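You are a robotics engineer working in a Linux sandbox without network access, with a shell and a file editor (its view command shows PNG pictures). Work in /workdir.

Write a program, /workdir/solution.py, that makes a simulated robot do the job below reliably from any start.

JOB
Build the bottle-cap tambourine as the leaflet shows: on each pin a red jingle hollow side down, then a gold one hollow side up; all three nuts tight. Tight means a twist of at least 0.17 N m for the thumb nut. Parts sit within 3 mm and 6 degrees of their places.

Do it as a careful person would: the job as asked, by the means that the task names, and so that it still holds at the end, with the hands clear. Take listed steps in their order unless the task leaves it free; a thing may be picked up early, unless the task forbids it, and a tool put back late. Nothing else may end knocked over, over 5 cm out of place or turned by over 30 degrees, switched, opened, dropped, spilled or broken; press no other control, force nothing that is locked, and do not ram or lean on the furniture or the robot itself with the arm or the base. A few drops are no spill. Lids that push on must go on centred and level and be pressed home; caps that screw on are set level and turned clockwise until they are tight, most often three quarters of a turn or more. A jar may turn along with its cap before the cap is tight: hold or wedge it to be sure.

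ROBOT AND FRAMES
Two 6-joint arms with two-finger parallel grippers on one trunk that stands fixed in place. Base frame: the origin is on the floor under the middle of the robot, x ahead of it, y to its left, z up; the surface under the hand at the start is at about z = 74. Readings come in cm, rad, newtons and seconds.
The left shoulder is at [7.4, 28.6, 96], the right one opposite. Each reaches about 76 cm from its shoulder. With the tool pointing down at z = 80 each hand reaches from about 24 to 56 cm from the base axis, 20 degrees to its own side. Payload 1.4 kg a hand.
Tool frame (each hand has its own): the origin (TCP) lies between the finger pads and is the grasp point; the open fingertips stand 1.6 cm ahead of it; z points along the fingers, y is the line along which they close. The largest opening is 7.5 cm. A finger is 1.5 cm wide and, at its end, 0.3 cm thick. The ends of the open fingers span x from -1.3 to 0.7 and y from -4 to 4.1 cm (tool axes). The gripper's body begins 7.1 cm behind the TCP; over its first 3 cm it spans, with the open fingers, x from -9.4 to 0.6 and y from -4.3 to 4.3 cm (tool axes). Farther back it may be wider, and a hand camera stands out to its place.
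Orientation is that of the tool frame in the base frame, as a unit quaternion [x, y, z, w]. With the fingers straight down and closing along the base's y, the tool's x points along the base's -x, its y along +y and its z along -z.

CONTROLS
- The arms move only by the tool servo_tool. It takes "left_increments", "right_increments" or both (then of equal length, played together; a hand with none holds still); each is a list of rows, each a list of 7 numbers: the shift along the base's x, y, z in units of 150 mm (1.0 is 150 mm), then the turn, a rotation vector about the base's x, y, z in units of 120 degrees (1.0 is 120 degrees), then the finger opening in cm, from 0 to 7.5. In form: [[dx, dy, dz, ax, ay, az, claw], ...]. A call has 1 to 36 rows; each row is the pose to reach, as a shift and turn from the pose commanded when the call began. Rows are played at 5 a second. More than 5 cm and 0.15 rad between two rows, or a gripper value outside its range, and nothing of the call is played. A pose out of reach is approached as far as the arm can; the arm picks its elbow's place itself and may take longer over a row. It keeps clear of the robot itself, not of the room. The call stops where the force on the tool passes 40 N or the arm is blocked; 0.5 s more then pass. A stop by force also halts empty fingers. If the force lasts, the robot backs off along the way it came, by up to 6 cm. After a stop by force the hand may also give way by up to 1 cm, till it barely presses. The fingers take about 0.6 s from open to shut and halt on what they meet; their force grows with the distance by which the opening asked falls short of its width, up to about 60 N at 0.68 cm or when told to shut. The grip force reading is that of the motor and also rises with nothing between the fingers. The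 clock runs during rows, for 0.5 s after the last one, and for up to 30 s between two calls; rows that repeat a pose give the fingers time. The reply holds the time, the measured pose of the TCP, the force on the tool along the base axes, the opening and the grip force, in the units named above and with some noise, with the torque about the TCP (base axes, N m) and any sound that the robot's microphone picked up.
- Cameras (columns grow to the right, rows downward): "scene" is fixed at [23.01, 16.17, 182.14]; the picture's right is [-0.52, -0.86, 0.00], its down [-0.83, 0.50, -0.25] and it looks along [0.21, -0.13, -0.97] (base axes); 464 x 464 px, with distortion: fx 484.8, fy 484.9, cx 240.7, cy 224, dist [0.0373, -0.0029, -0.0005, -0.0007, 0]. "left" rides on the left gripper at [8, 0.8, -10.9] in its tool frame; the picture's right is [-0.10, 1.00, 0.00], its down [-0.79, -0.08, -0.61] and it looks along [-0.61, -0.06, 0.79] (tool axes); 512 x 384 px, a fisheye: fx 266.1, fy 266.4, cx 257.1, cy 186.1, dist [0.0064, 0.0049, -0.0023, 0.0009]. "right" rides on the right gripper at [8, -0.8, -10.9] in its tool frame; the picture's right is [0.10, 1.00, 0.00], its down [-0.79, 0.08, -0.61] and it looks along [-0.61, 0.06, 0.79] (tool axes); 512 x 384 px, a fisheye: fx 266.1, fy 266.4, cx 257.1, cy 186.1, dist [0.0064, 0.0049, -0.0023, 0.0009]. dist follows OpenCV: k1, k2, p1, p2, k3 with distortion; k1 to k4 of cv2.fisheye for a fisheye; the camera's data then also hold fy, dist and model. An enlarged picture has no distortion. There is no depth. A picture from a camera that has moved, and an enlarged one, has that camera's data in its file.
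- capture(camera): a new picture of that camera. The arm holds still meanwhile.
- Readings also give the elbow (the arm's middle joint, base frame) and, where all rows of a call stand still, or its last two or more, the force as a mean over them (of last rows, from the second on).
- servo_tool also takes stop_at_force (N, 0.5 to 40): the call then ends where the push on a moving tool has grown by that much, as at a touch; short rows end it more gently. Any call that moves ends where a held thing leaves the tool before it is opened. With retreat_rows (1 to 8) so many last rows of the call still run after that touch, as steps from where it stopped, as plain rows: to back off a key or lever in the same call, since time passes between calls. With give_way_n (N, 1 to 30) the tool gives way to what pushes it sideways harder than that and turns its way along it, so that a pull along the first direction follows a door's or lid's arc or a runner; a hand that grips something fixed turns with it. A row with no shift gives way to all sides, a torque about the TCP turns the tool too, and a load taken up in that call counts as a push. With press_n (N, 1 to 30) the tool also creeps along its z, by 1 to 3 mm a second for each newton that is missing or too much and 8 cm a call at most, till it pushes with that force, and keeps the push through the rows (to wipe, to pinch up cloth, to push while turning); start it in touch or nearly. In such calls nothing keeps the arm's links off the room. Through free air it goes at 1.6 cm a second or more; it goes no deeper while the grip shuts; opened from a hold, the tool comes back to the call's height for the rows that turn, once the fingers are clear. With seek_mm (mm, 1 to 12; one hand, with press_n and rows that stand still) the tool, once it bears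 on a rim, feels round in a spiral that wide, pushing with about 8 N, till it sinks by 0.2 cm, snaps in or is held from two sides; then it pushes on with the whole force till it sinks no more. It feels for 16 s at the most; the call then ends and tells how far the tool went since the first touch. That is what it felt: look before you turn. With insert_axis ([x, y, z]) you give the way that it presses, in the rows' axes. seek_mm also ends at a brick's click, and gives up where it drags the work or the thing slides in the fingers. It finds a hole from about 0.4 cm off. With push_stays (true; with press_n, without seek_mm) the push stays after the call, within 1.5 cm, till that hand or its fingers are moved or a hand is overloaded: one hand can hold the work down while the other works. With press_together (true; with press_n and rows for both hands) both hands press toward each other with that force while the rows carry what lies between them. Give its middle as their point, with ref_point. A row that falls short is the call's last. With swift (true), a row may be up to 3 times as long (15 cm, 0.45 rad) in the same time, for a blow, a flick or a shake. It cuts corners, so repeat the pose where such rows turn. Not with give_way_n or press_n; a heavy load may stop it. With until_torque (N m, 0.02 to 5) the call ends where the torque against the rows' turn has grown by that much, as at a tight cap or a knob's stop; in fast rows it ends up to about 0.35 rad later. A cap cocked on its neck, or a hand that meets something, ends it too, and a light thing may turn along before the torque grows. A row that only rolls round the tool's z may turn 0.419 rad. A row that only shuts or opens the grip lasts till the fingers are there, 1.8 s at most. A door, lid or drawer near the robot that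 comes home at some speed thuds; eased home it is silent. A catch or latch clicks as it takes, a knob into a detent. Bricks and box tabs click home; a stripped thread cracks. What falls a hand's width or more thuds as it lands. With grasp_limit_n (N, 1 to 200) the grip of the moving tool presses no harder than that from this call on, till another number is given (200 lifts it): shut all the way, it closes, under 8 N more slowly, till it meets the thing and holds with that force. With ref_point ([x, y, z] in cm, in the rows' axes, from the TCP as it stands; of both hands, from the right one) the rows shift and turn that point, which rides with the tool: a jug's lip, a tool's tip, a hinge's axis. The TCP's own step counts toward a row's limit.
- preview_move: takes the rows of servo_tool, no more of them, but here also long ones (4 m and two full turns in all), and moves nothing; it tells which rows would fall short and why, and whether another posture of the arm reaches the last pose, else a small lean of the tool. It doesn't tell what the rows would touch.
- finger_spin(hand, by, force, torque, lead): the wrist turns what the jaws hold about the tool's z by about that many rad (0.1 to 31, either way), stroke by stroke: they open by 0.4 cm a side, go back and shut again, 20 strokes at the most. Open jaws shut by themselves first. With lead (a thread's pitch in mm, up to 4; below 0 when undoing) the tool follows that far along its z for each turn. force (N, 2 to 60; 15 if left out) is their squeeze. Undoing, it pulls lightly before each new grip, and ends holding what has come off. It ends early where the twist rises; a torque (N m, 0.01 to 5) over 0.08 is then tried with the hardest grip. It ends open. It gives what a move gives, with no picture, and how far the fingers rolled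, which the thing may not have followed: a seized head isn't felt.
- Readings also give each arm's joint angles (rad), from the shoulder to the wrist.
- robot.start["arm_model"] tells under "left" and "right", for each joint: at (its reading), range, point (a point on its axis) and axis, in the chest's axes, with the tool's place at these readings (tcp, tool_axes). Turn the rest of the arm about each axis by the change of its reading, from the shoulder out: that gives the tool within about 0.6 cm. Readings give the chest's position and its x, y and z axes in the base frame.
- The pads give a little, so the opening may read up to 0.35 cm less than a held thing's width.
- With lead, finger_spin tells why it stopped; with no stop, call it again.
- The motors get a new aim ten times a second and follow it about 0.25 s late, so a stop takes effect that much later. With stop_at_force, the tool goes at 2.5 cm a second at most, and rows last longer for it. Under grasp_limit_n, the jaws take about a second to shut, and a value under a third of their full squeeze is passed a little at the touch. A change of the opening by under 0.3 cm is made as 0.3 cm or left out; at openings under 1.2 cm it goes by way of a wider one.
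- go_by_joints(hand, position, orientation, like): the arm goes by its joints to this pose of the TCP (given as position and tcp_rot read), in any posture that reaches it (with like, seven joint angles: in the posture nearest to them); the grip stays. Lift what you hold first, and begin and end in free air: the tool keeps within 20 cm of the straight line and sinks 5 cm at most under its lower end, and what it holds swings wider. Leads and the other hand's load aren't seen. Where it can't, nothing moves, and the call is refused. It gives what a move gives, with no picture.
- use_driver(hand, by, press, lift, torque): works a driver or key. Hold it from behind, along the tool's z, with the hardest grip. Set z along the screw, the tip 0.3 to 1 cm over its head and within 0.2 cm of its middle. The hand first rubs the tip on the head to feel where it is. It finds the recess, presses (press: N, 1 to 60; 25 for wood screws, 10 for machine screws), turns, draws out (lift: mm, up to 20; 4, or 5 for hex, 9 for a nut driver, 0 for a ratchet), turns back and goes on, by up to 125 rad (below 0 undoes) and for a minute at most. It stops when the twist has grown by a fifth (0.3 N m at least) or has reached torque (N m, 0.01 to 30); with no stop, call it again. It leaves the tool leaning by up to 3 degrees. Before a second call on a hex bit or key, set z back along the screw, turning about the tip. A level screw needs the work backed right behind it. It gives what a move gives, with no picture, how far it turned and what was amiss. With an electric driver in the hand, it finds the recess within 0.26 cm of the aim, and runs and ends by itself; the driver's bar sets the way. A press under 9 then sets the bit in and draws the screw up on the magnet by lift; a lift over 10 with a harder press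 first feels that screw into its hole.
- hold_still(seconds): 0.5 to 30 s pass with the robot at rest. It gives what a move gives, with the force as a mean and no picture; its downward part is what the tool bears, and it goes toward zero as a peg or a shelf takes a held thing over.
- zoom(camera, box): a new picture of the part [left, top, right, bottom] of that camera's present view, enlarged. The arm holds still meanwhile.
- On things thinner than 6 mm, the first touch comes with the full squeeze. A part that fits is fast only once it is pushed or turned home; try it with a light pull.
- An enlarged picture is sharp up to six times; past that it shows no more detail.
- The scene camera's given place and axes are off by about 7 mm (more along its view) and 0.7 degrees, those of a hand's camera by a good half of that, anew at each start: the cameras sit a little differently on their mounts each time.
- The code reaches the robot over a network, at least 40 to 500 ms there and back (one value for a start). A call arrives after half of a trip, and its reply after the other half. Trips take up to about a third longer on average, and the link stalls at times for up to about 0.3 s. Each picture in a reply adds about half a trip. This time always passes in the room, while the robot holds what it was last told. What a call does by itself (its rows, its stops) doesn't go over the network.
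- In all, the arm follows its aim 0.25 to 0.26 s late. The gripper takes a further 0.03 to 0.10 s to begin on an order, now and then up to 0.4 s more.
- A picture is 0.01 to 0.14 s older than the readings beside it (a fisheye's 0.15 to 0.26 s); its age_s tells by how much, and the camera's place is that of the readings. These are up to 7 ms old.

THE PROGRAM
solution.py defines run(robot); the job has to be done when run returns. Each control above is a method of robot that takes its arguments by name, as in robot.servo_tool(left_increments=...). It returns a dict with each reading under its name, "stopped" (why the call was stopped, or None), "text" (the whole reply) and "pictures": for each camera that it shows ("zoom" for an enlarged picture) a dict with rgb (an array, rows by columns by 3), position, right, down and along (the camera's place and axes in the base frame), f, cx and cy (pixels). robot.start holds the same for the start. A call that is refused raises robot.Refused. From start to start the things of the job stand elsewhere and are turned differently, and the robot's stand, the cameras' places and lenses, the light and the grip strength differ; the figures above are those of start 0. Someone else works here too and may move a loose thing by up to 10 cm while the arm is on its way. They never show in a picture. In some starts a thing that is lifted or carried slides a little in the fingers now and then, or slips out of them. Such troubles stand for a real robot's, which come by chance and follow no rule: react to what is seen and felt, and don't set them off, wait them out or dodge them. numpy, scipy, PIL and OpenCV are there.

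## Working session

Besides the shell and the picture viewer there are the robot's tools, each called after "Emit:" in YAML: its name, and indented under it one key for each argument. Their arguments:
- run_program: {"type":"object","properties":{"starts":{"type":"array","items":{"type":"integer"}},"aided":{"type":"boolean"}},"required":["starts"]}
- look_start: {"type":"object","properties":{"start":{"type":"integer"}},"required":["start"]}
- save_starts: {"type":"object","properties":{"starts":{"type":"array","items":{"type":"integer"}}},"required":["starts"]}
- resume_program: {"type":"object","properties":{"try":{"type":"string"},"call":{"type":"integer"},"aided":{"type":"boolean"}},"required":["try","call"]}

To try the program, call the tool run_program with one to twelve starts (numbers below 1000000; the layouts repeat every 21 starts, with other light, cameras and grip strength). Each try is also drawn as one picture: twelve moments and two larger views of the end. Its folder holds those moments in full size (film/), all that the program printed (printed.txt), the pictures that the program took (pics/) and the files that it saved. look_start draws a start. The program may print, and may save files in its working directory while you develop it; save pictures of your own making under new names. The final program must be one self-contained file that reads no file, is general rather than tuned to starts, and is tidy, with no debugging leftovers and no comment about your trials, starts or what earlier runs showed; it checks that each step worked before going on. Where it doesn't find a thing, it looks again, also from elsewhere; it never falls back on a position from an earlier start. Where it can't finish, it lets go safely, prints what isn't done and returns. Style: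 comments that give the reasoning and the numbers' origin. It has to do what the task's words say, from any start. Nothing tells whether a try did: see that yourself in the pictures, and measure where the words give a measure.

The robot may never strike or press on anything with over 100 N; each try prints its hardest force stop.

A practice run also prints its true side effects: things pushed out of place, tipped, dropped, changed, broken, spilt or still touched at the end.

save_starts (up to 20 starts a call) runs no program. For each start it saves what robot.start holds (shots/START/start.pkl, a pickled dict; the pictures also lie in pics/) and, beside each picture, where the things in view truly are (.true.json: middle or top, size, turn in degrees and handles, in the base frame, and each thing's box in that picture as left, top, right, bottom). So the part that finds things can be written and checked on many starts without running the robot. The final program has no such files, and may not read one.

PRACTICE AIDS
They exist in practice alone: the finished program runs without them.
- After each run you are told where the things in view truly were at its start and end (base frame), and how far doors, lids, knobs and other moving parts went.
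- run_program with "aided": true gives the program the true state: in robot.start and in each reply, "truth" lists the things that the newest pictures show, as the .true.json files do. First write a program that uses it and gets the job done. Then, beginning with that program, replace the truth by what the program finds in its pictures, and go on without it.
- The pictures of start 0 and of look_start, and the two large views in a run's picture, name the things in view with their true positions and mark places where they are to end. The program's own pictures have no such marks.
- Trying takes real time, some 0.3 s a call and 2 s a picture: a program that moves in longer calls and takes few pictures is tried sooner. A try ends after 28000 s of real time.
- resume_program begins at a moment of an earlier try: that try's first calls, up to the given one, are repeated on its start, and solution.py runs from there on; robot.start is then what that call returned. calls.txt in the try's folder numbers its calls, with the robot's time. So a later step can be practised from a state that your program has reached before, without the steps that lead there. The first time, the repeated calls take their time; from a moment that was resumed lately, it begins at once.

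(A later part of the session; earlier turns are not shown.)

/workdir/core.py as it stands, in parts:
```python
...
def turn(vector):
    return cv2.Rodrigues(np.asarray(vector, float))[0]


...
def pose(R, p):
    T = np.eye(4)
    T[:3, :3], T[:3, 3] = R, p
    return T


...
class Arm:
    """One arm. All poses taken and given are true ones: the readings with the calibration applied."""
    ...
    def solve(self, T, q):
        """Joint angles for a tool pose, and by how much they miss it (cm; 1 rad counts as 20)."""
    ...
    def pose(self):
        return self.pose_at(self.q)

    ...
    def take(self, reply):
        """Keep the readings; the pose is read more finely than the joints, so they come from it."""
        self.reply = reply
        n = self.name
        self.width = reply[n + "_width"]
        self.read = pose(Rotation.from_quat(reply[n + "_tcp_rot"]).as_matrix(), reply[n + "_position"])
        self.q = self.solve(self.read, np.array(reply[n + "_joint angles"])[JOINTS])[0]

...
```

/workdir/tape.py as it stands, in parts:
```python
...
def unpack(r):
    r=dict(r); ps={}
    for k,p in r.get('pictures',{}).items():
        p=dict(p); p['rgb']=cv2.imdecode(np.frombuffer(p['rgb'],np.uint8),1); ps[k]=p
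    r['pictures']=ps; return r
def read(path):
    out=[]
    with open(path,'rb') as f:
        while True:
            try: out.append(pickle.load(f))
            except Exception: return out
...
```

```bash
cd /workdir; ls -la; ls runs; cat src/10_base.py
```

```text
total 80
drwxr-xr-x  9 agent agent  4096 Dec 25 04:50 .
drwxr-xr-x 22 root  root   4096 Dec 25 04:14 ..
drwxr-xr-x  2 agent agent  4096 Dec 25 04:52 __pycache__
-rwxr-xr-x  1 agent agent    48 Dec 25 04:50 build.sh
-rw-r--r--  1 agent agent 11023 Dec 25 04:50 core.py
-rw-r--r--  1 agent agent  6754 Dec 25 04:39 hoopfit.py
-rw-r--r--  1 agent agent  3533 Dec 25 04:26 lib.py
-rw-r--r--  1 agent agent   773 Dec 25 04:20 mont.py
drwxr-xr-x  2 agent agent  4096 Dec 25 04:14 pics
drwxr-xr-x 10 agent agent  4096 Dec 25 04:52 runs
drwxr-xr-x 22 agent agent  4096 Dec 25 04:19 shots
-rw-r--r--  1 agent agent  1998 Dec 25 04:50 solution.py
drwxr-xr-x  2 agent agent  4096 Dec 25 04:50 src
drwxr-xr-x  3 agent agent  4096 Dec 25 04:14 start0
-rw-r--r--  1 agent agent  1937 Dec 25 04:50 tape.py
drwxr-xr-x  2 agent agent  4096 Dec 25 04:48 tmp
-rw-r--r--  1 agent agent  1872 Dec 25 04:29 vis.py
002_start0
003_start0
004_start0
005_start17
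005_start7
005_start8
006_start13
006_start8
import cv2
import numpy as np
from scipy import ndimage
from scipy.optimize import least_squares, nnls
from scipy.spatial.transform import Rotation

TABLE = 74.0
UP = np.array([0.0, 0.0, 1.0])


class Trouble(Exception):
    """A step that could not be done."""


# ---------------------------------------------------------------- geometry

def turn(vector):
    return cv2.Rodrigues(np.asarray(vector, float))[0]


def turn_of(R):
    return Rotation.from_matrix(R).as_rotvec()


def pose(R, p):
    T = np.eye(4)
    T[:3, :3], T[:3, 3] = R, p
    return T


def flat_pose(p, yaw=0.0):
    return pose(turn([0, 0, yaw]), p)


def shifted(T, by):
    return pose(T[:3, :3], T[:3, 3] + by)


def inverse(T):
    return pose(T[:3, :3].T, -T[:3, :3].T @ T[:3, 3])


def apply(T, points):
    return np.asarray(points, float) @ T[:3, :3].T + T[:3, 3]


def squared_up(R):
    u, _, vt = np.linalg.svd(R)
    return u @ vt


def gap(A, B):
    """Shift and turn that lead from pose B to pose A."""
    return np.r_[A[:3, 3] - B[:3, 3], turn_of(A[:3, :3] @ B[:3, :3].T)]


def between(A, B, share):
    d = gap(B, A) * share
    return pose(turn(d[3:]) @ A[:3, :3], A[:3, 3] + d[:3])


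def yaw_of(T):
    return np.arctan2(T[1, 0], T[0, 0])


def heading(angle):
    return np.array([np.cos(angle), np.sin(angle), 0.0])


def wrapped(angle, period=2 * np.pi):
    return (angle + period / 2) % period - period / 2


def apart(a, b):
    """Distance on the table."""
    return np.hypot(a[0] - b[0], a[1] - b[1])


def hand_axes(yaw, lean=0.0):
    """Fingers down, closing level; the hand camera looks toward yaw and the fingertips lean that way."""
    return turn([0, 0, yaw]) @ turn([0, -lean, 0]) @ np.diag([-1.0, 1.0, -1.0])


def camera_pose(picture):
    axes = np.array([picture["right"], picture["down"], picture["along"]], float).T
    return pose(squared_up(axes), picture["position"])
```

```bash
cd /workdir; cat src/30_arm.py; cat build.sh; cat tape.py; cat solution.py
```

```text
# ---------------------------------------------------------------- arms

JOINTS = [0, 1, 3, 4, 5, 6]     # the third entry of the readings is no joint
# Every exact move ends with the joints turning this way, so friction and backlash always sit on the
# same side. Joints 2 to 4 turn as they do when the hand sinks; 1 and 5 push the fingertips to
# opposite sides, as do 3 and 4, so a small correction in any direction needs no reversal.
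FORWARD = np.array([1.0, 1.0, 1.0, -1.0, 1.0, 1.0])
RUN_UP = np.array([0.016, 0.022, 0.020, 0.016, 0.016, 0.016])   # rad; twice the backlash and more
FRICTION = np.array([0.004, 0.021, 0.015, 0.011, 0.011, 0.011])  # rad that a joint trails; refined on the way


class Arm:
    """One arm. All poses taken and given are true ones: the readings with the calibration applied."""

    def __init__(self, robot, name):
        start = robot.start
        model = start["arm_model"][name]
        chest = np.array(start["chest axes"]).T
        origin = np.array(start["chest position"])
        self.robot, self.name = robot, name
        self.side = 1 if name == "left" else -1
        self.q0 = np.array(model["at"])[JOINTS]
        self.limits = np.array(model["range"])[JOINTS].T
        self.points = np.array(model["point"])[JOINTS] @ chest.T + origin
        self.axes = np.array(model["axis"])[JOINTS] @ chest.T
        self.axes /= np.linalg.norm(self.axes, axis=1)[:, None]
        self.tool0 = pose(squared_up(chest @ np.array(model["tool_axes"]).T), chest @ model["tcp"] + origin)
        self.base = self.points[0]
        self.given_mount = inverse(self.tool0) @ camera_pose(start["pictures"][name])
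        self.mount = self.given_mount.copy()
        self.errors = np.zeros(10)
        self.forward = FORWARD * [1, 1, 1, 1, -self.side, 1]
        self.trail = FRICTION.copy()
        self.sense = np.zeros(6)
        self.q = self.q0.copy()
        self.command = self.tool0.copy()
        self.opening = 7.5
        self.take(start)

    # -- kinematics

    def chain(self, q):
        """Tool pose and Jacobian at joint angles q."""
        R, p = np.eye(3), np.zeros(3)
        points, axes = np.zeros((6, 3)), np.zeros((6, 3))
        for i in range(6):
            points[i], axes[i] = R @ self.points[i] + p, R @ self.axes[i]
            R = R @ turn(self.axes[i] * (q[i] - self.q0[i]))
            p = points[i] - R @ self.points[i]
        T = pose(R, p) @ self.tool0
        return T, np.vstack([np.cross(axes, T[:3, 3] - points).T, axes.T])

    def solve(self, T, q):
        """Joint angles for a tool pose, and by how much they miss it (cm; 1 rad counts as 20)."""
        weights = np.array([1, 1, 1, 20, 20, 20.0])
        for _ in range(50):
            at, J = self.chain(q)
            miss = gap(T, at) * weights
            if np.abs(miss).max() < 3e-4:
                break
            J = J * weights[:, None]
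            step = np.linalg.solve(J.T @ J + 0.02 * np.eye(6), J.T @ miss)
            q = np.clip(q + step * min(1, 0.3 / np.abs(step).max()), *self.limits)
        return q, np.abs(miss).max()

    def misreading(self, q, errors=None):
        """True minus read joint angles: an offset each, and sag in step with the weight's lever."""
        e = self.errors if errors is None else errors
        upper, fore, wrist = np.sin(q[1]), np.sin(q[1] + q[2]), np.sin(q[1] + q[2] + q[3])
        return e[:6] + [0, e[6] * upper, e[7] * fore, e[8] * wrist, e[9] * np.cos(q[4]), 0]

    def pose_at(self, q, errors=None):
        return self.chain(q + self.misreading(q, errors))[0]

    def joints_for(self, T, near=None):
        """Read joint angles that put the tool truly at T; None where the arm has no room to work there."""
        if near is None:
            out = T[:3, 3] - self.base
            near = np.array([-self.side * np.arctan2(out[1], out[0]), 0.6, 1.4, 1.0, 1.57, 0.0])
        true, miss = self.solve(T, near)
        q = true - self.misreading(true)
        q = true - self.misreading(q)
        # The margins leave room for run-up and friction lead; the elbow must not lock straight.
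        roomy = np.all(q > self.limits[0] + [0.05, 0.05, 0.25, 0.05, 0.05, 0.05]) and np.all(q < self.limits[1] - 0.05)
        return q if miss < 0.02 and roomy else None

    def reaches(self, *poses):
        return all(self.joints_for(T) is not None for T in poses)

    def bearing(self, point):
        return np.arctan2(point[1] - self.base[1], point[0] - self.base[0])

    @property
    def pose(self):
        return self.pose_at(self.q)

    # -- motion

    def take(self, reply):
        """Keep the readings; the pose is read more finely than the joints, so they come from it."""
        self.reply = reply
        n = self.name
        self.width = reply[n + "_width"]
        self.read = pose(Rotation.from_quat(reply[n + "_tcp_rot"]).as_matrix(), reply[n + "_position"])
        self.q = self.solve(self.read, np.array(reply[n + "_joint angles"])[JOINTS])[0]

    def send(self, aims, **options):
        """Play commanded poses, cut into rows and calls that servo_tool accepts."""
        poses, last = [], self.command
        for T in aims:
            d = gap(T, last)
            parts = int(max(np.linalg.norm(d[:3]) / 4.8, np.linalg.norm(d[3:]) / 0.145)) + 1
            poses += [between(last, T, (k + 1) / parts) for k in range(parts)]
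            last = T
        for first in range(0, len(poses), 36):
            batch = poses[first:first + 36]
            scale = [15.0] * 3 + [np.radians(120)] * 3
            rows = [[*map(float, gap(T, self.command) / scale), float(self.opening)] for T in batch]
            reply = self.robot.servo_tool(**{self.name + "_increments": rows}, **options)
            self.take(reply)
            self.command = batch[-1]
            if reply["stopped"] or "out of reach" in reply["text"]:
                self.command, self.sense = self.read, np.zeros(6)
                return False
        return True

    def follow(self, path, rest=0):
        """Run through joint angles, each joint's command leading by what its friction makes it trail."""
        aims, last = [], self.q
        for q in path:
            moving = np.abs(q - last) > 0.0015
            self.sense = np.where(moving, np.sign(q - last), self.sense)
            last = np.where(moving, q, last)
            aims.append(self.chain(q + self.sense * self.trail)[0])
        return self.send(aims + aims[-1:] * rest)

    def path_through(self, poses, pace):
        """Joint angles along straight lines, at pace cm a row, eased at both ends."""
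        corners = [self.pose, *poses]
        lengths = [max(np.linalg.norm(d[:3]), 30 * np.linalg.norm(d[3:]), 1e-3)
                   for d in (gap(b, a) for a, b in zip(corners, corners[1:]))]
        marks = np.r_[0, np.cumsum(lengths)]
        rows = int(np.ceil(marks[-1] / pace * 1.2)) + 1
        s = np.arange(1, rows + 1) / rows
        path, q = [], self.q
        for at in marks[-1] * (0.4 * s + 0.6 * s * s * (3 - 2 * s)):
            leg = min(np.searchsorted(marks, at) - 1, len(lengths) - 1)
            T = between(corners[leg], corners[leg + 1], (at - marks[leg]) / lengths[leg])
            true = self.solve(T, q + self.misreading(q))[0]
            q = true - self.misreading(true - self.misreading(q))
            q = np.clip(q, self.limits[0] + [0.03, 0.03, 0.2, 0.03, 0.03, 0.03], self.limits[1] - 0.03)
            path.append(q)
        return path

    def move(self, *poses, pace=3.5):
        return self.follow(self.path_through(poses, pace))

    def arrive(self, *poses, pace=3.5):
        """Move through poses and come to the last one exactly: every joint ends turning forward."""
        goal = self.joints_for(poses[-1])
        if goal is None:
            raise Trouble("the %s arm cannot reach %s" % (self.name, np.round(poses[-1][:3, 3], 1)))
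        behind = goal - self.forward * RUN_UP
        path = self.path_through([*poses[:-1], self.pose_at(behind)], pace)
        path += [behind] + [behind + (goal - behind) * s for s in (0.35, 0.7, 0.9, 1.0)]
        if not self.follow(path, rest=1):
            return False
        self.trail = self.trail + np.clip((goal - self.q) * self.forward, -0.01, 0.01) * 0.7
        return True

    def nudge(self, T, stiff=2.0):
        """Correct toward a close pose with forward joint steps only; stiff (cm a rad) weighs the orientation."""
        weights = np.array([1, 1, 0.5, stiff, stiff, stiff])
        J = self.chain(self.q + self.misreading(self.q))[1] * self.forward
        steps, left = nnls(np.vstack([J * weights[:, None], 0.3 * np.eye(6)]), np.r_[gap(T, self.pose) * weights, np.zeros(6)])
        if left > 0.05 or np.any(self.sense != self.forward):
            return self.arrive(T)
        held = self.solve(self.command, self.q)[0]
        aim = np.where(steps > 2e-4, self.q + self.forward * (steps + self.trail), held)
        return self.send([self.chain(held + (aim - held) * s)[0] for s in (0.6, 1.0, 1.0)])

    def fingers(self, opening, rows=1, **options):
        self.opening = opening
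        return self.send([self.command] * rows, **options)

#!/bin/bash
cd /workdir; cat src/*.py > core.py
"""Development only: record the calls of a try, and replay them to rebuild the program's state."""
import pickle, cv2, numpy as np, time, os
def pack(r):
    r=dict(r); ps={}
    for k,p in r.get('pictures',{}).items():
        p=dict(p); p['rgb']=cv2.imencode('.png',p['rgb'],[cv2.IMWRITE_PNG_COMPRESSION,1])[1].tobytes(); ps[k]=p
    r['pictures']=ps; return r
def unpack(r):
    r=dict(r); ps={}
    for k,p in r.get('pictures',{}).items():
        p=dict(p); p['rgb']=cv2.imdecode(np.frombuffer(p['rgb'],np.uint8),1); ps[k]=p
    r['pictures']=ps; return r
def read(path):
    out=[]
    with open(path,'rb') as f:
        while True:
            try: out.append(pickle.load(f))
            except Exception: return out
class End(BaseException): pass
class Tape:
    def __init__(s,robot,old=None,n=0,out='tape.pkl'):
        s.robot=robot; s.Refused=robot.Refused if robot else type('Refused',(Exception,),{})
        s.old=read(old) if old else None; s.n=(n or len(s.old)-1) if old else 0; s.i=0
        s.f=open(out,'wb') if robot else None
        s.start=unpack(s.old[0][2]) if old else robot.start
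        s.put(('start',{},pack(s.start))); s.warned=0; s.t=0
    def put(s,e):
        if s.f: pickle.dump(e,s.f); s.f.flush()
    def __getattr__(s,name):
        if name.startswith('_'): raise AttributeError(name)
        def call(**kw):
            s.i+=1
            if s.i<=s.n:
                e=s.old[s.i]
                if e[0]!=name: print('TAPE MISMATCH',s.i,e[0],name); raise End()
                s.put(e)
                if isinstance(e[2],str): raise s.Refused(e[2])
                r=unpack(e[2])
            else:
                if not s.robot: raise End()
                try: r=getattr(s.robot,name)(**kw)
                except s.Refused as x:
                    s.put((name,kw,str(x))); raise
                s.put((name,kw,pack(r)))
            s.t=r.get('t',s.t)
            return r
        return call
import sys; sys.path.insert(0,'/workdir')
from core import *
from tape import Tape
np.set_printoptions(precision=2,suppress=True,linewidth=200)
def run(robot):
    robot=Tape(robot)
    R=Arm(robot,'right'); L=Arm(robot,'left')
    for A in (L,R):
        A.arrive(pose(hand_axes(-0.3*A.side),[32,36*A.side,92]))
        robot.zoom(camera=A.name,box=[160,70,352,262])
    rng=np.random.default_rng(0)
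    for A in (R,L):
      for k in range(5):
        p=np.array([rng.uniform(30,50),A.side*rng.uniform(5,35),rng.uniform(84,88)])
        T=pose(hand_axes(A.bearing(p)+rng.uniform(-.3,.3),rng.uniform(0.15,.4)),p)
        A.arrive(T); e=gap(T,A.pose); print(A.name,'arrive mm',e[:3]*10,np.degrees(e[3:]),A.trail*1e3,A.reply['t'])
        A.nudge(T); e=gap(T,A.pose); print('   nudge0',e[:3]*10,np.degrees(e[3:]),A.reply['t'])
        for j in range(2):
            T=shifted(A.pose,[*rng.uniform(-.2,.2,2),-0.05]); A.nudge(T); e=gap(T,A.pose); print('   nudge',e[:3]*10,np.degrees(e[3:]),A.reply['t'])
        T=shifted(A.pose,[0,0,-.8]); A.move(T,pace=0.4); e=gap(T,A.pose); print('   down',e[:3]*10,np.degrees(e[3:]))
        T=shifted(T,[0,0,-1.5]); A.move(T,pace=0.5); e=gap(T,A.pose); print('   down',e[:3]*10,np.degrees(e[3:]))
        T=shifted(T,[0,0,1]); A.move(T,pace=0.5); e=gap(T,A.pose); print('   up',e[:3]*10,np.degrees(e[3:]))
        T=shifted(T,[0,0,3]); A.move(T,pace=1); e=gap(T,A.pose); print('   up',e[:3]*10,np.degrees(e[3:]))
      A.move(pose(hand_axes(-0.3*A.side),[32,36*A.side,94]))
    R.arrive(pose(hand_axes(0),[38,-14,93]))
    L.opening=7.5
    L.arrive(pose(hand_axes(-1.57,0.7),[36,6,90]))
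    robot.capture(camera='left'); robot.zoom(camera='left',box=[156,60,356,260])
    R.fingers(0,3); robot.zoom(camera='left',box=[156,60,356,260])
    robot.zoom(camera='scene',box=[130,0,400,270])
    T=pose(hand_axes(0),[38,-20,95])
    r=robot.go_by_joints(hand='right',position=[38,-20,95],orientation=list(Rotation.from_matrix(T[:3,:3]).as_quat())); print(r['text'])
```

```bash
cd /workdir; cat vis.py; cat hoopfit.py; cat mont.py
```

```text
from lib import *
class View:
    def __init__(s,p,T=None):
        s.rgb=p['rgb'].astype(np.float32); s.f=p['f']; s.fy=p.get('fy',p['f']); s.cx=p['cx']; s.cy=p['cy']
        s.model=p.get('model'); s.k=p.get('dist'); s.T=cam_pose(p) if T is None else T
        s.h,s.w=s.rgb.shape[:2]
    def pix(s,C):
        x,y,z=C[...,0],C[...,1],C[...,2]
        if s.model=='fisheye':
            r=np.hypot(x,y)+1e-9; t=np.arctan2(r,z); t2=t*t
            g=t*(1+t2*(s.k[0]+t2*(s.k[1]+t2*(s.k[2]+t2*s.k[3]))))/r
            a,b=x*g,y*g
        else:
            z=np.maximum(z,1e-3); a,b=x/z,y/z
            if s.model=='radial':
                r2=np.minimum(a*a+b*b,2); k1,k2,p1,p2,k3=s.k; g=1+r2*(k1+r2*(k2+r2*k3))
                a,b=a*g+2*p1*a*b+p2*(r2+2*a*a),b*g+p1*(r2+2*b*b)+2*p2*a*b
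        return np.stack([s.f*a+s.cx,s.fy*b+s.cy],-1)
    def proj(s,P): return s.pix(app(inv(s.T),P))
def sample(im,uv):
    uv=np.asarray(uv,np.float32)
    if uv.ndim==2: return cv2.remap(im,uv[None,:,0],uv[None,:,1],cv2.INTER_LINEAR,borderMode=cv2.BORDER_CONSTANT,borderValue=(np.nan,)*4)[0]
    return cv2.remap(im,uv[...,0],uv[...,1],cv2.INTER_LINEAR,borderMode=cv2.BORDER_CONSTANT,borderValue=(np.nan,)*4)
def load(f):
    p=json.load(open(f[:-4]+'.json')); p['rgb']=cv2.imread(f)[...,::-1].copy(); return p
def draw(v,pts,out=None,scale=2,cols=None,im=None):
    im=cv2.resize((v.rgb if im is None else im).clip(0,255).astype(np.uint8)[...,::-1],None,fx=scale,fy=scale,interpolation=cv2.INTER_CUBIC)
    for k,uv in enumerate(pts):
        c=(cols or [(0,255,0),(0,0,255),(255,0,0),(255,0,255),(0,255,255)])[k%5]
        for u in np.asarray(uv).reshape(-1,2):
            if np.all(np.isfinite(u)) and np.abs(u).max()<5000: cv2.circle(im,(int(round(((u[0]+.5)*scale-.5)*16)),int(round(((u[1]+.5)*scale-.5)*16))),14,c,-1,cv2.LINE_AA,4)
    if out: cv2.imwrite(out,im)
    return im
from vis import *
from scipy import ndimage as ndi
D=dict(ro=10.0,ri=6.6,th=0.9,rp=8.3,hp=2.7,hb=4.4)
def balance(v):
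    rgb=v.rgb; s=rgb.sum(2)+1e-3
    small=rgb[::4,::4].reshape(-1,3); ss=small.sum(1)+1e-3
    a=(small[:,0]-small[:,2])/ss; b=(small[:,1]*2-small[:,0]-small[:,2])/ss
    ok=(ss>200)&(ss<700)&(np.abs(a)<0.12)&(np.abs(b)<0.1)
    ma=np.percentile(a[ok],30); mb=np.median(b[ok])
    for _ in range(5):
        w=ok&(np.abs(a-ma)<0.02)&(np.abs(b-mb)<0.03); ma,mb=a[w].mean(),b[w].mean()
    g=small[w].mean(0)
    v.n=rgb/g; v.grey=g
    n=v.n; v.L=n.mean(2); v.Y=n[...,0]-n[...,2]; v.S=v.Y/(n.sum(2)+0.3)
def ring_edges(c,ro,ri,th,n=120):
    a=np.arange(n)*2*np.pi/n; u=np.c_[np.cos(a),np.sin(a),0*a]; t=np.c_[-u[:,1],u[:,0],0*a]
    out=[]
    for r,sg in ((ro,1),(ri,-1)):
        P=u*r; face=((c-P)*u).sum(1)*sg/np.linalg.norm(c-P,axis=1)
        sil=P-np.outer(face>0,[0,0,th])
        out.append((sil,t,u*sg,0,'ro' if sg>0 else 'ri',face>0))
        k=face>0.2
        out.append((P[k],t[k],u[k]*sg,1,'ro' if sg>0 else 'ri',0*face[k]>0))
    return out
def search(v,im,uv,nrm,L,sig=0.8,ridge=None):
    s=np.arange(-L-3,L+3.01,0.5); tg=np.c_[-nrm[:,1],nrm[:,0]]
    pr=sum(sample(im,uv[:,None]+s[None,:,None]*nrm[:,None]+k*tg[:,None]) for k in (-1.5,0,1.5))/3
    if ridge is None: g=-ndi.gaussian_filter1d(pr,sig*2,axis=1,order=1)*2
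    else: g=-ndi.gaussian_filter1d(pr,ridge*2,axis=1,order=2)*(ridge*2)**2
    g=np.nan_to_num(g); sc=g*np.exp(-0.5*(s/L)**2)
    sc[:,1:-1]*=(g[:,1:-1]>=g[:,:-2])&(g[:,1:-1]>=g[:,2:]); sc[:,:6]=0; sc[:,-6:]=0
    i=np.clip(sc.argmax(1),1,len(s)-2); k=np.arange(len(i))
    a,b,c=g[k,i-1],g[k,i],g[k,i+1]
    return s[i]+0.25*np.clip((a-c)/np.minimum(a-2*b+c,-1e-9),-2,2),np.where(sc[k,i]>0,b,0)
def frame(v,M,P,t,o):
    C=app(M,P); uv=v.pix(C)
    J=np.stack([(v.pix(C+e*1e-3)-uv)*1e3 for e in np.eye(3)],-1)
    tg=np.einsum('nij,nj->ni',J,t@M[:3,:3].T); n=np.c_[tg[:,1],-tg[:,0]]; n/=np.linalg.norm(n,axis=1)[:,None]+1e-9
    sg=np.sign((np.einsum('nij,nj->ni',J,o@M[:3,:3].T)*n).sum(1)); n*=sg[:,None]
    g=np.einsum('ni,nij->nj',n,J)@M[:3,:3]
    return uv,n,g
def pin_points(c,ks,h,rp):
    P=np.array([[rp*np.cos(k*np.pi/4),rp*np.sin(k*np.pi/4),z] for k in ks for z in np.linspace(.3,h-.3,8)])
    t=np.tile([0,0,1.],(len(P),1)); o=np.cross(t,c-P); o/=np.linalg.norm(o,axis=1)[:,None]
    return P,t,o
PINS=[1,2,4,5,7]; BOLTS=[0,3,6]
def measure(v,M,L,pins=True,D=D):
    c=inv(M)[:3,3]; rows=[]
    for P,t,o,ch,name,bot in ring_edges(c,D['ro'],D['ri'],D['th']):
        if not len(P) or (ch==1 and L>4): continue
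        uv,n,g=frame(v,M,P,t,o)
        d,st=search(v,(v.S if L>4 else v.Y) if ch==0 else v.L,uv,n,L,sig=max(0.8,L/10))
        thr=(0.012 if L<=4 else 0.004) if ch==0 else 0.03
        w=np.clip(st/thr/2-0.5,0,1)*(np.nan_to_num(sample(v.S,uv+n*(d-2.5)[:,None]))>0.05)
        if ch==0: w*=np.nan_to_num(sample(v.L,uv+n*(d+3)[:,None]))>0.25
        ex=np.zeros((len(P),4)); u=P*[1,1,0]; u/=np.linalg.norm(u,axis=1)[:,None]
        ex[:,0 if name=='ro' else 1]=(g*u).sum(1); ex[:,2]=-g[:,2]*bot
        rows.append((np.c_[g,np.cross(P,g)],d,w,uv+n*d[:,None],ex))
    if pins:
        P,t,o=pin_points(c,PINS,D['hp'],D['rp']); uv,n,g=frame(v,M,P,t,o)
        d,st=search(v,v.S,uv,n,L,ridge=max(1,0.13*np.median(np.linalg.norm(g,axis=1))))
        ex=np.zeros((len(P),4)); ex[:,3]=(g*P*[1,1,0]).sum(1)/D['rp']
        rows.append((np.c_[g,np.cross(P,g)],d,np.clip(st/0.03-0.5,0,1),uv+n*d[:,None],ex))
    return [np.concatenate(x) for x in zip(*rows)]
def solve(A,d,w,L,prior):
    x=np.zeros(A.shape[1])
    for sc in (L,L*.7,L*.5,L*.35,max(L*.25,.8),max(L*.25,.8)):
        r=d-A@x; ww=w*np.clip(1-(r/sc)**2,0,1)**2
        x=np.linalg.solve(A.T@(A*ww[:,None])+prior,A.T@(ww*d))
    return x,ww,d-A@x
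def refine(v,M,Ls,pins):
    for L in Ls:
        A,d,w,uv,ex=measure(v,M,L,pins)
        x,ww,r=solve(A,d,w,L,np.diag([1,1,1,100,100,100.])*L*L*0.05)
        M=M@pose(rv(x[3:]),x[:3])
    return M,ww,r,uv
def yaw_search(v,M):
    c=inv(M)[:3,3]; ang=np.radians(np.arange(0,360,1.0))
    P=np.array([[[D['rp']*np.cos(a),D['rp']*np.sin(a),z] for z in np.linspace(.3,2.4,6)] for a in ang])
    S=ndi.gaussian_filter(v.S,1)-ndi.gaussian_filter(v.S,5)
    e=np.clip(np.median(np.nan_to_num(sample(S,v.pix(app(M,P)))),1),0,0.08)
    sc=sum(np.roll(e,-45*k) for k in PINS)-0.5*sum(np.roll(e,-45*k) for k in BOLTS)
    return M@pose(rv([0,0,ang[sc.argmax()]]),[0,0,0])
def coarse(v,c0,R=6):
    g=np.arange(-18,18.01,0.25); X,Y=np.meshgrid(g+c0[0],g+c0[1]); P=np.stack([X,Y,0*X+74.9],-1)
    uv=v.proj(P); S=sample(v.S,uv); L=sample(v.L,uv)
    m=np.nan_to_num(np.clip((S-0.05)/0.03,-1,1)*(L>0.4))
    k=np.arange(-11.5,11.51,0.25); r=np.hypot(*np.meshgrid(k,k))
    t=((r>6.5)&(r<10))*1.0-((r>5)&(r<6.5))-((r>10)&(r<11.5))
    sc=cv2.matchTemplate(m.astype(np.float32),t.astype(np.float32),cv2.TM_CCORR)
    j,i=np.unravel_index(sc.argmax(),sc.shape)
    return np.array([X[j+46,i+46],Y[j+46,i+46],74.9])
def find(v,c0,yaw=None):
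    balance(v)
    c=coarse(v,c0); M=inv(v.T)@pose(rv([0,0,yaw or 0]),c)
    M,*_=refine(v,M,(24,16,12,8,5,3),False)
    if yaw is None: M=yaw_search(v,M)
    else:
        M=refine(v,M,(20,12),True)[0]
    return refine(v,M,(6,4,3,2.5,2),True)
if __name__=='__main__':
    import sys
    np.set_printoptions(precision=3,suppress=True,linewidth=200)
    for st in (7,8,17):
        d=pickle.load(open(f'runs/005_start{st}/log.pkl','rb'))
        hoop=[t for t in d['start']['truth'] if t['name']=='pinned hoop'][0]; c=np.array(hoop['centre'])
        res=[]; ims=[]; H=np.zeros((4,4)); b=np.zeros(4)
        for e in d['log']:
            if e['kind']!='pic' or e['cam']=='scene': continue
            v=View(e['pic']); M,ww,r,uv=find(v,c,np.radians(hoop['yaw']-45))
            W=v.T@M; yaw=np.degrees(np.arctan2(W[1,0],W[0,0]))
            rms=np.sqrt((ww*r*r).sum()/ww.sum())
            print(st,e['h'],e['tag'],W[:3,3]-[c[0],c[1],74.9],np.degrees(W[:2,2]),round((yaw-hoop['yaw']+45+180)%360-180,2),int(ww.sum()),round(rms,2))
            A,dd,w,_,ex=measure(v,M,2); x,ww2,r2=solve(A,dd,w,2,np.eye(6)*1e-3)
            exr=ex-A@np.linalg.solve(A.T@(A*ww2[:,None]),A.T@(ex*ww2[:,None])); H+=exr.T@(exr*ww2[:,None]); b+=exr.T@(ww2*r2)
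            res.append(dict(h=e['h'],tag=e['tag'],Tc=v.T,M=M,q=e['q'],T=e['T'],n=ww.sum(),rms=rms,cmd=e['cmd']))
            ims.append(draw(v,[uv[ww>0.3]],scale=1))
        print('dims',np.linalg.solve(H[1:,1:],b[1:]))
        pickle.dump(dict(res=res,hoop=hoop,start={k:v for k,v in d['start'].items() if k!='pictures'}),open(f'tmp/fit{st}.pkl','wb'))
        cv2.imwrite(f'tmp/fit{st}.png',np.vstack([np.hstack([cv2.resize(i,(380,380),interpolation=cv2.INTER_AREA) for i in ims[k:k+20:5]]) for k in (0,40)]))
import sys
from PIL import Image, ImageDraw
def mont(files, out, cols=2, scale=1.0, label=True):
    ims=[Image.open(f).convert('RGB') for f in files]
    w=max(i.width for i in ims); h=max(i.height for i in ims)
    w=int(w*scale); h=int(h*scale)
    rows=(len(ims)+cols-1)//cols
    M=Image.new('RGB',(w*cols,h*rows))
    for k,i in enumerate(ims):
        i=i.resize((int(i.width*scale),int(i.height*scale)),Image.LANCZOS)
        if label:
            d=ImageDraw.Draw(i); t='/'.join(files[k].split('/')[-3:]).replace('/pics/','/'); d.rectangle([0,0,6*len(t)+2,11],fill=(0,0,0)); d.text((1,0),t,fill=(255,255,0))
        M.paste(i,((k%cols)*w,(k//cols)*h))
    M.save(out)
if __name__=='__main__':
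    mont(sys.argv[4:],sys.argv[1],int(sys.argv[2]),float(sys.argv[3]))
```

```bash
cd /workdir; ls runs/006_start8 runs/006_start8/pics runs/006_start13/pics | head -60; cat runs/006_start8/calls.txt | tail -12 | cut -c1-200
```

```text
runs/006_start13/pics:
000_left.json
000_left.png
000_right.json
000_right.png
000_scene.json
000_scene.png
002_zoom.json
002_zoom.png
005_zoom.json
005_zoom.png
114_left.json
114_left.png
115_zoom.json
115_zoom.png
117_zoom.json
117_zoom.png
118_zoom.json
118_zoom.png

runs/006_start8:
calls.txt
film
film.png
pics
printed.txt
solution.py
tape.pkl

runs/006_start8/pics:
000_left.json
000_left.png
000_right.json
000_right.png
000_scene.json
000_scene.png
002_zoom.json
002_zoom.png
005_zoom.json
005_zoom.png
113_left.json
113_left.png
114_zoom.json
114_zoom.png
116_zoom.json
116_zoom.png
117_zoom.json
117_zoom.png
83 144.6 s servo_tool
84 146.0 s servo_tool
85 147.6 s servo_tool
86 149.8 s servo_tool
87 153.5 s servo_tool
88 158.5 s servo_tool
89 158.6 s capture
90 158.7 s zoom
91 160.4 s servo_tool
92 160.5 s zoom
93 160.6 s zoom
94 161.6 s go_by_joints
```

View /workdir/start0/pics/000_scene.png

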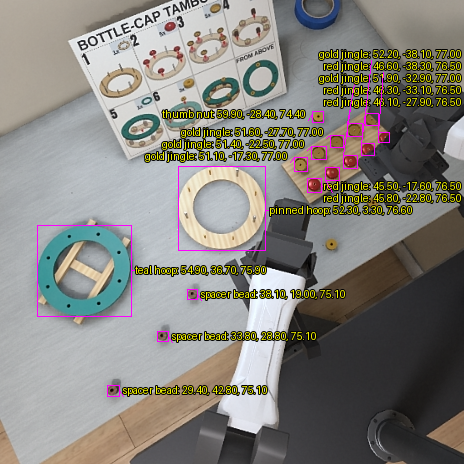

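```bash
cd /workdir; python mont.py tmp/m.png 3 0.8 runs/006_start8/pics/002_zoom.png runs/006_start8/pics/005_zoom.png runs/006_start8/pics/113_left.png runs/006_start8/pics/114_zoom.png runs/006_start8/pics/116_zoom.png runs/006_start8/pics/117_zoom.png
```

```text
(no output)
```

View /workdir/tmp/m.png

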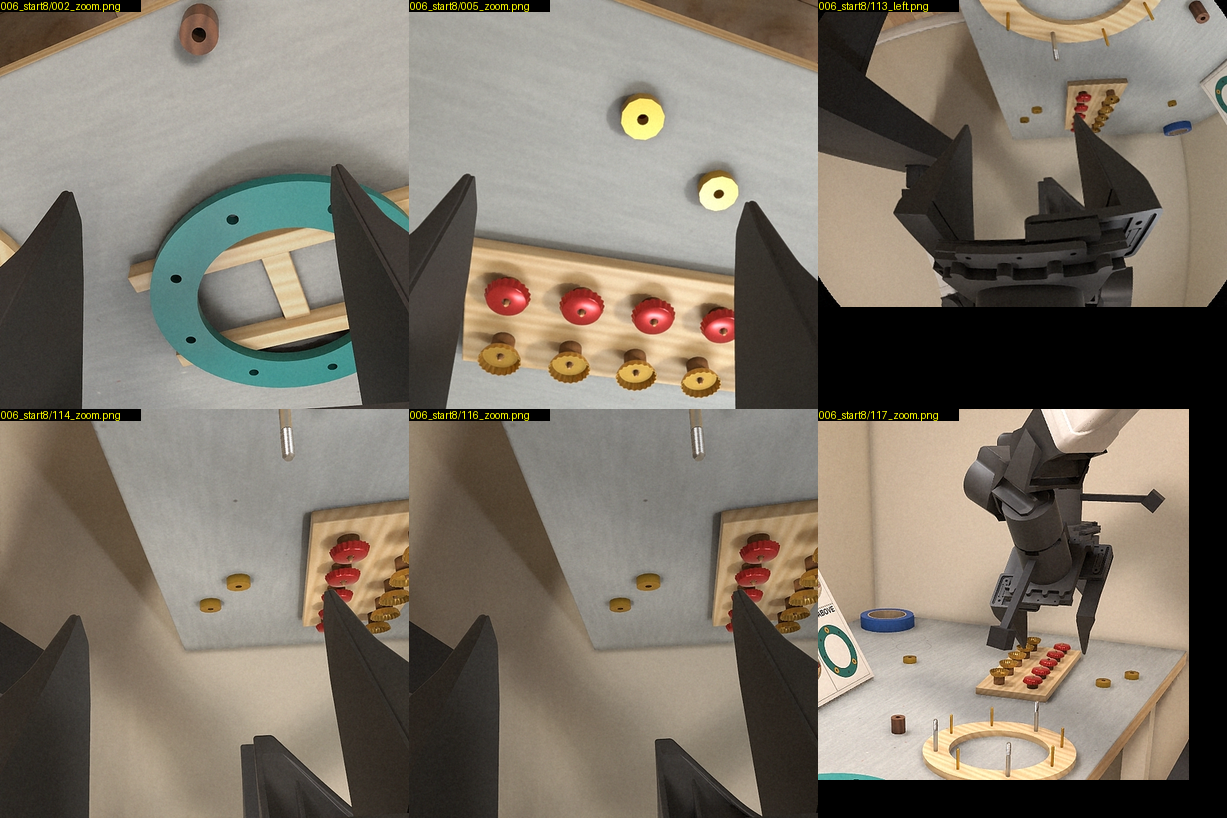

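```bash
cd /workdir; cat > tmp/t5.py <<'E'
import sys; sys.path.insert(0,'/workdir')
from core import *
from tape import *
np.set_printoptions(precision=1,suppress=True,linewidth=220)
st=sys.argv[1]
tp=read(f'runs/006_start{st}/tape.pkl')
class Rb: start=unpack(tp[0][2])
A={h:Arm(Rb,h) for h in ('left','right')}
prev={h:(A[h].q.copy(),A[h].q.copy()) for h in A}
n=0
for name,kw,r in tp[1:]:
    if name!='servo_tool': continue
    h='left' if 'left_increments' in kw else 'right'; a=A[h]
    rows=np.array(kw[h+'_increments']); d=rows[-1]
    a.command=pose(turn(d[3:6]*np.radians(120))@a.command[:3,:3],a.command[:3,3]+d[:3]*15)
    a.take(r); qc=a.solve(a.command,a.q)[0]
    n+=1
    if h=='right' and n<36: print('%5.1f %2d'%(r['t'],len(rows)),'dcmd',(qc-prev[h][0])*1e3*a.forward,'dq',(a.q-prev[h][1])*1e3*a.forward,'lag',(qc-a.q)*1e3*a.forward)
    prev[h]=(qc,a.q.copy())
E
python tmp/t5.py 8
```

```text
  8.2 16 dcmd [-708.9 -118.7  439.3  288.2   22.9 -989.9] dq [ -715.3  -131.1   427.8   278.6    11.1 -1000.4] lag [ 6.4 12.4 11.5  9.6 11.8 10.5]
 12.4 17 dcmd [599.1 305.7 -91.7 560.  103.6 738. ] dq [595.6 302.3 -91.5 554.9  98.7 731.9] lag [ 9.9 15.8 11.2 14.8 16.8 16.6]
 13.6  3 dcmd [ 2.9 -0.   0.   4.9  3.4  4. ] dq [ 6.9  1.9 -3.  -2.7 10.7  7.2] lag [ 5.9 13.9 14.2 22.4  9.5 13.4]
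 14.8  3 dcmd [-0.   3.8  0.  -1.1  7.7 -0. ] dq [-0.6 -0.4  1.8  5.9 -0.7 -0.7] lag [ 6.5 18.1 12.3 15.5 17.8 14.1]
 16.1  3 dcmd [-0.  -0.8  0.   2.5 -1.2 -0. ] dq [0.1 0.  0.8 0.9 0.  0.1] lag [ 6.3 17.3 11.5 17.1 16.6 14. ]
 17.6  4 dcmd [ 2.3 12.2 14.3 24.4 -1.4  0.8] dq [ 0.5  6.3 15.7 23.7  1.2  2.2] lag [ 8.2 23.3 10.1 17.9 14.  12.6]
 19.4  6 dcmd [  0.   28.3  24.1  52.3  -0.  -29.7] dq [ 0.1 31.5 20.3 51.3  1.2 -4.2] lag [  8.1  20.1  13.8  18.9  12.9 -12.9]
 20.7  3 dcmd [ -0.  -50.3 -38.9 -61.5 -30.4  29.7] dq [  3.   -5.9  -9.  -28.9  -8.7   3.3] lag [  5.1 -24.3 -16.1 -13.7  -8.9  13.5]
 22.5  6 dcmd [ -17.2  -50.3  -56.  -106.3   30.4    0. ] dq [  -6.5  -50.5  -52.  -100.     5.     4.7] lag [ -5.6 -24.1 -20.2 -20.1  16.5   8.8]
 25.9 14 dcmd [-407.6  299.9 -345.4 -254.1 -140.2 -488.6] dq [-419.5  255.7 -379.3 -287.3 -137.4 -494.7] lag [ 6.3 20.2 13.8 13.1 13.8 14.9]
 27.1  3 dcmd [-0.   3.1  1.8  0.   4.9  0.8] dq [ 0.9 -1.7  8.8  3.4  2.6  2.6] lag [ 5.5 24.9  6.8  9.8 16.1 13.1]
 28.3  3 dcmd [-0.  -4.9  0.   7.7  5.9 -0. ] dq [-0.   2.1 -2.1  0.8 10.4  5.4] lag [ 5.5 18.   8.9 16.7 11.6  7.7]
 29.5  3 dcmd [1.8 2.  0.  3.  0.  7.3] dq [1.4 3.9 0.8 8.9 2.2 5.3] lag [ 5.9 16.1  8.  10.8  9.4  9.8]
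 30.9  4 dcmd [ 1.1 13.1 20.6 28.3  4.8  5.1] dq [ 0.4  7.6 18.8 22.5  0.7  4.3] lag [ 6.6 21.6  9.8 16.6 13.5 10.6]
 32.5  5 dcmd [  0.   21.5  26.   47.5  -0.  -29.7] dq [ 2.6 25.3 22.6 48.5  8.  -2. ] lag [  4.   17.8  13.3  15.7   5.4 -17.1]
 33.9  4 dcmd [-14.1 -52.2 -43.2 -57.9 -28.4  -0. ] dq [ -3.2  -2.2 -17.9 -33.1 -11.9  -8.4] lag [ -6.8 -32.2 -12.   -9.2 -11.1  -8.8]
 35.7  6 dcmd [  0.  -36.9 -61.4 -98.3  28.4  29.7] dq [ -0.8 -38.7 -57.5 -93.7   6.7  12.9] lag [ -6.  -30.4 -15.9 -13.9  10.6   8.1]
 38.9 13 dcmd [ 385.9 -429.2  799.1  478.7   87.6  411.9] dq [ 374.5 -473.9  770.5  450.7   85.1  409.2] lag [ 5.5 14.2 12.6 14.2 13.1 10.8]
 41.1  8 dcmd [-1.1 -3.2 -0.4  0.7 -0.8 -2.9] dq [-4.4 -5.1  1.6  1.5 -2.3 -6.4] lag [ 8.8 16.1 10.7 13.3 14.6 14.3]
 42.3  3 dcmd [-0.2  1.9  0.   4.1  0.  -0.2] dq [2.  2.2 1.3 5.2 1.2 1.8] lag [ 6.5 15.9  9.5 12.2 13.4 12.4]
 43.5  3 dcmd [7.7 2.  0.  3.2 2.6 7.2] dq [ 7.7  3.  -2.   0.4  2.7  9.3] lag [ 6.5 14.9 11.5 15.1 13.3 10.2]
 44.9  4 dcmd [ 1.4 18.8 14.9 31.2  0.9  3.4] dq [ 0.5 16.3 16.5 32.7  0.2  0.5] lag [ 7.4 17.4  9.9 13.5 14.1 13.1]
 46.5  5 dcmd [ 0.  35.9 25.7 61.5 -0.   0. ] dq [-0.3 36.  24.2 57.6  1.5  1.6] lag [ 7.8 17.3 11.4 17.4 12.6 11.6]
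 47.9  4 dcmd [ -0.  -56.2 -39.4 -68.  -28.5 -27.2] dq [  0.9 -17.7  -9.9 -30.6  -4.1  -6.4] lag [  6.8 -21.3 -18.1 -19.9 -11.8  -9.2]
 49.6  5 dcmd [   0.   -63.7  -59.1 -122.8   28.5   27.2] dq [  -0.8  -66.5  -55.6 -125.1    2.5    9.2] lag [  7.7 -18.4 -21.5 -17.6  14.1   8.8]
 52.8 13 dcmd [-302.   480.1 -674.9 -286.6 -102.2 -339.3] dq [-301.8  442.7 -709.7 -315.5 -101.5 -341.1] lag [ 7.4 18.9 13.3 11.4 13.4 10.7]
 54.0  3 dcmd [-0.   0.9  3.4  0.   1.6 -0. ] dq [ 4.   1.7 -0.6 -3.   7.2  5.2] lag [ 3.4 18.1 17.2 14.4  7.8  5.4]
 55.2  3 dcmd [ 6.7 -0.  -0.6  0.   7.3  9.6] dq [ 3.7 -1.7  7.4  1.8  2.9  3.3] lag [ 6.4 19.8  9.3 12.6 12.2 11.8]
 56.4  3 dcmd [-0.  -1.1  4.4  1.   6.  -0. ] dq [-0.   0.1 10.3  6.4  6.4  3.2] lag [ 6.4 18.6  3.4  7.1 11.8  8.6]
 57.8  4 dcmd [ 1.2  8.2 27.7 32.1  1.9  3. ] dq [ 1.6  1.5 29.4 30.8  4.3  1. ] lag [ 6.  25.4  1.8  8.4  9.3 10.5]
 59.4  5 dcmd [-15.1  18.5  31.5  50.1 -27.3   0. ] dq [-5.6 24.1 19.7 41.6 -4.6  1.1] lag [ -3.5  19.8  13.7  16.9 -13.4   9.4]
 60.8  4 dcmd [ 15.1 -48.7 -45.9 -57.2  -0.  -23.1] dq [  5.5  -6.3  -6.2 -20.5  -1.7  -2.4] lag [  6.1 -22.6 -26.1 -19.8 -11.7 -11.3]
 62.6  6 dcmd [   0.   -30.6  -72.6 -103.2   27.3    0. ] dq [   0.3  -19.8  -91.1 -115.     5.8   -2.4] lag [  5.9 -33.4  -7.6  -8.1   9.8  -8.9]
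 65.4 11 dcmd [-158.4 -365.4  622.5  270.7   35.2  200.7] dq [-160.2 -419.8  605.1  251.3   31.8  180.7] lag [ 7.6 21.1  9.8 11.4 13.3 11.1]
```

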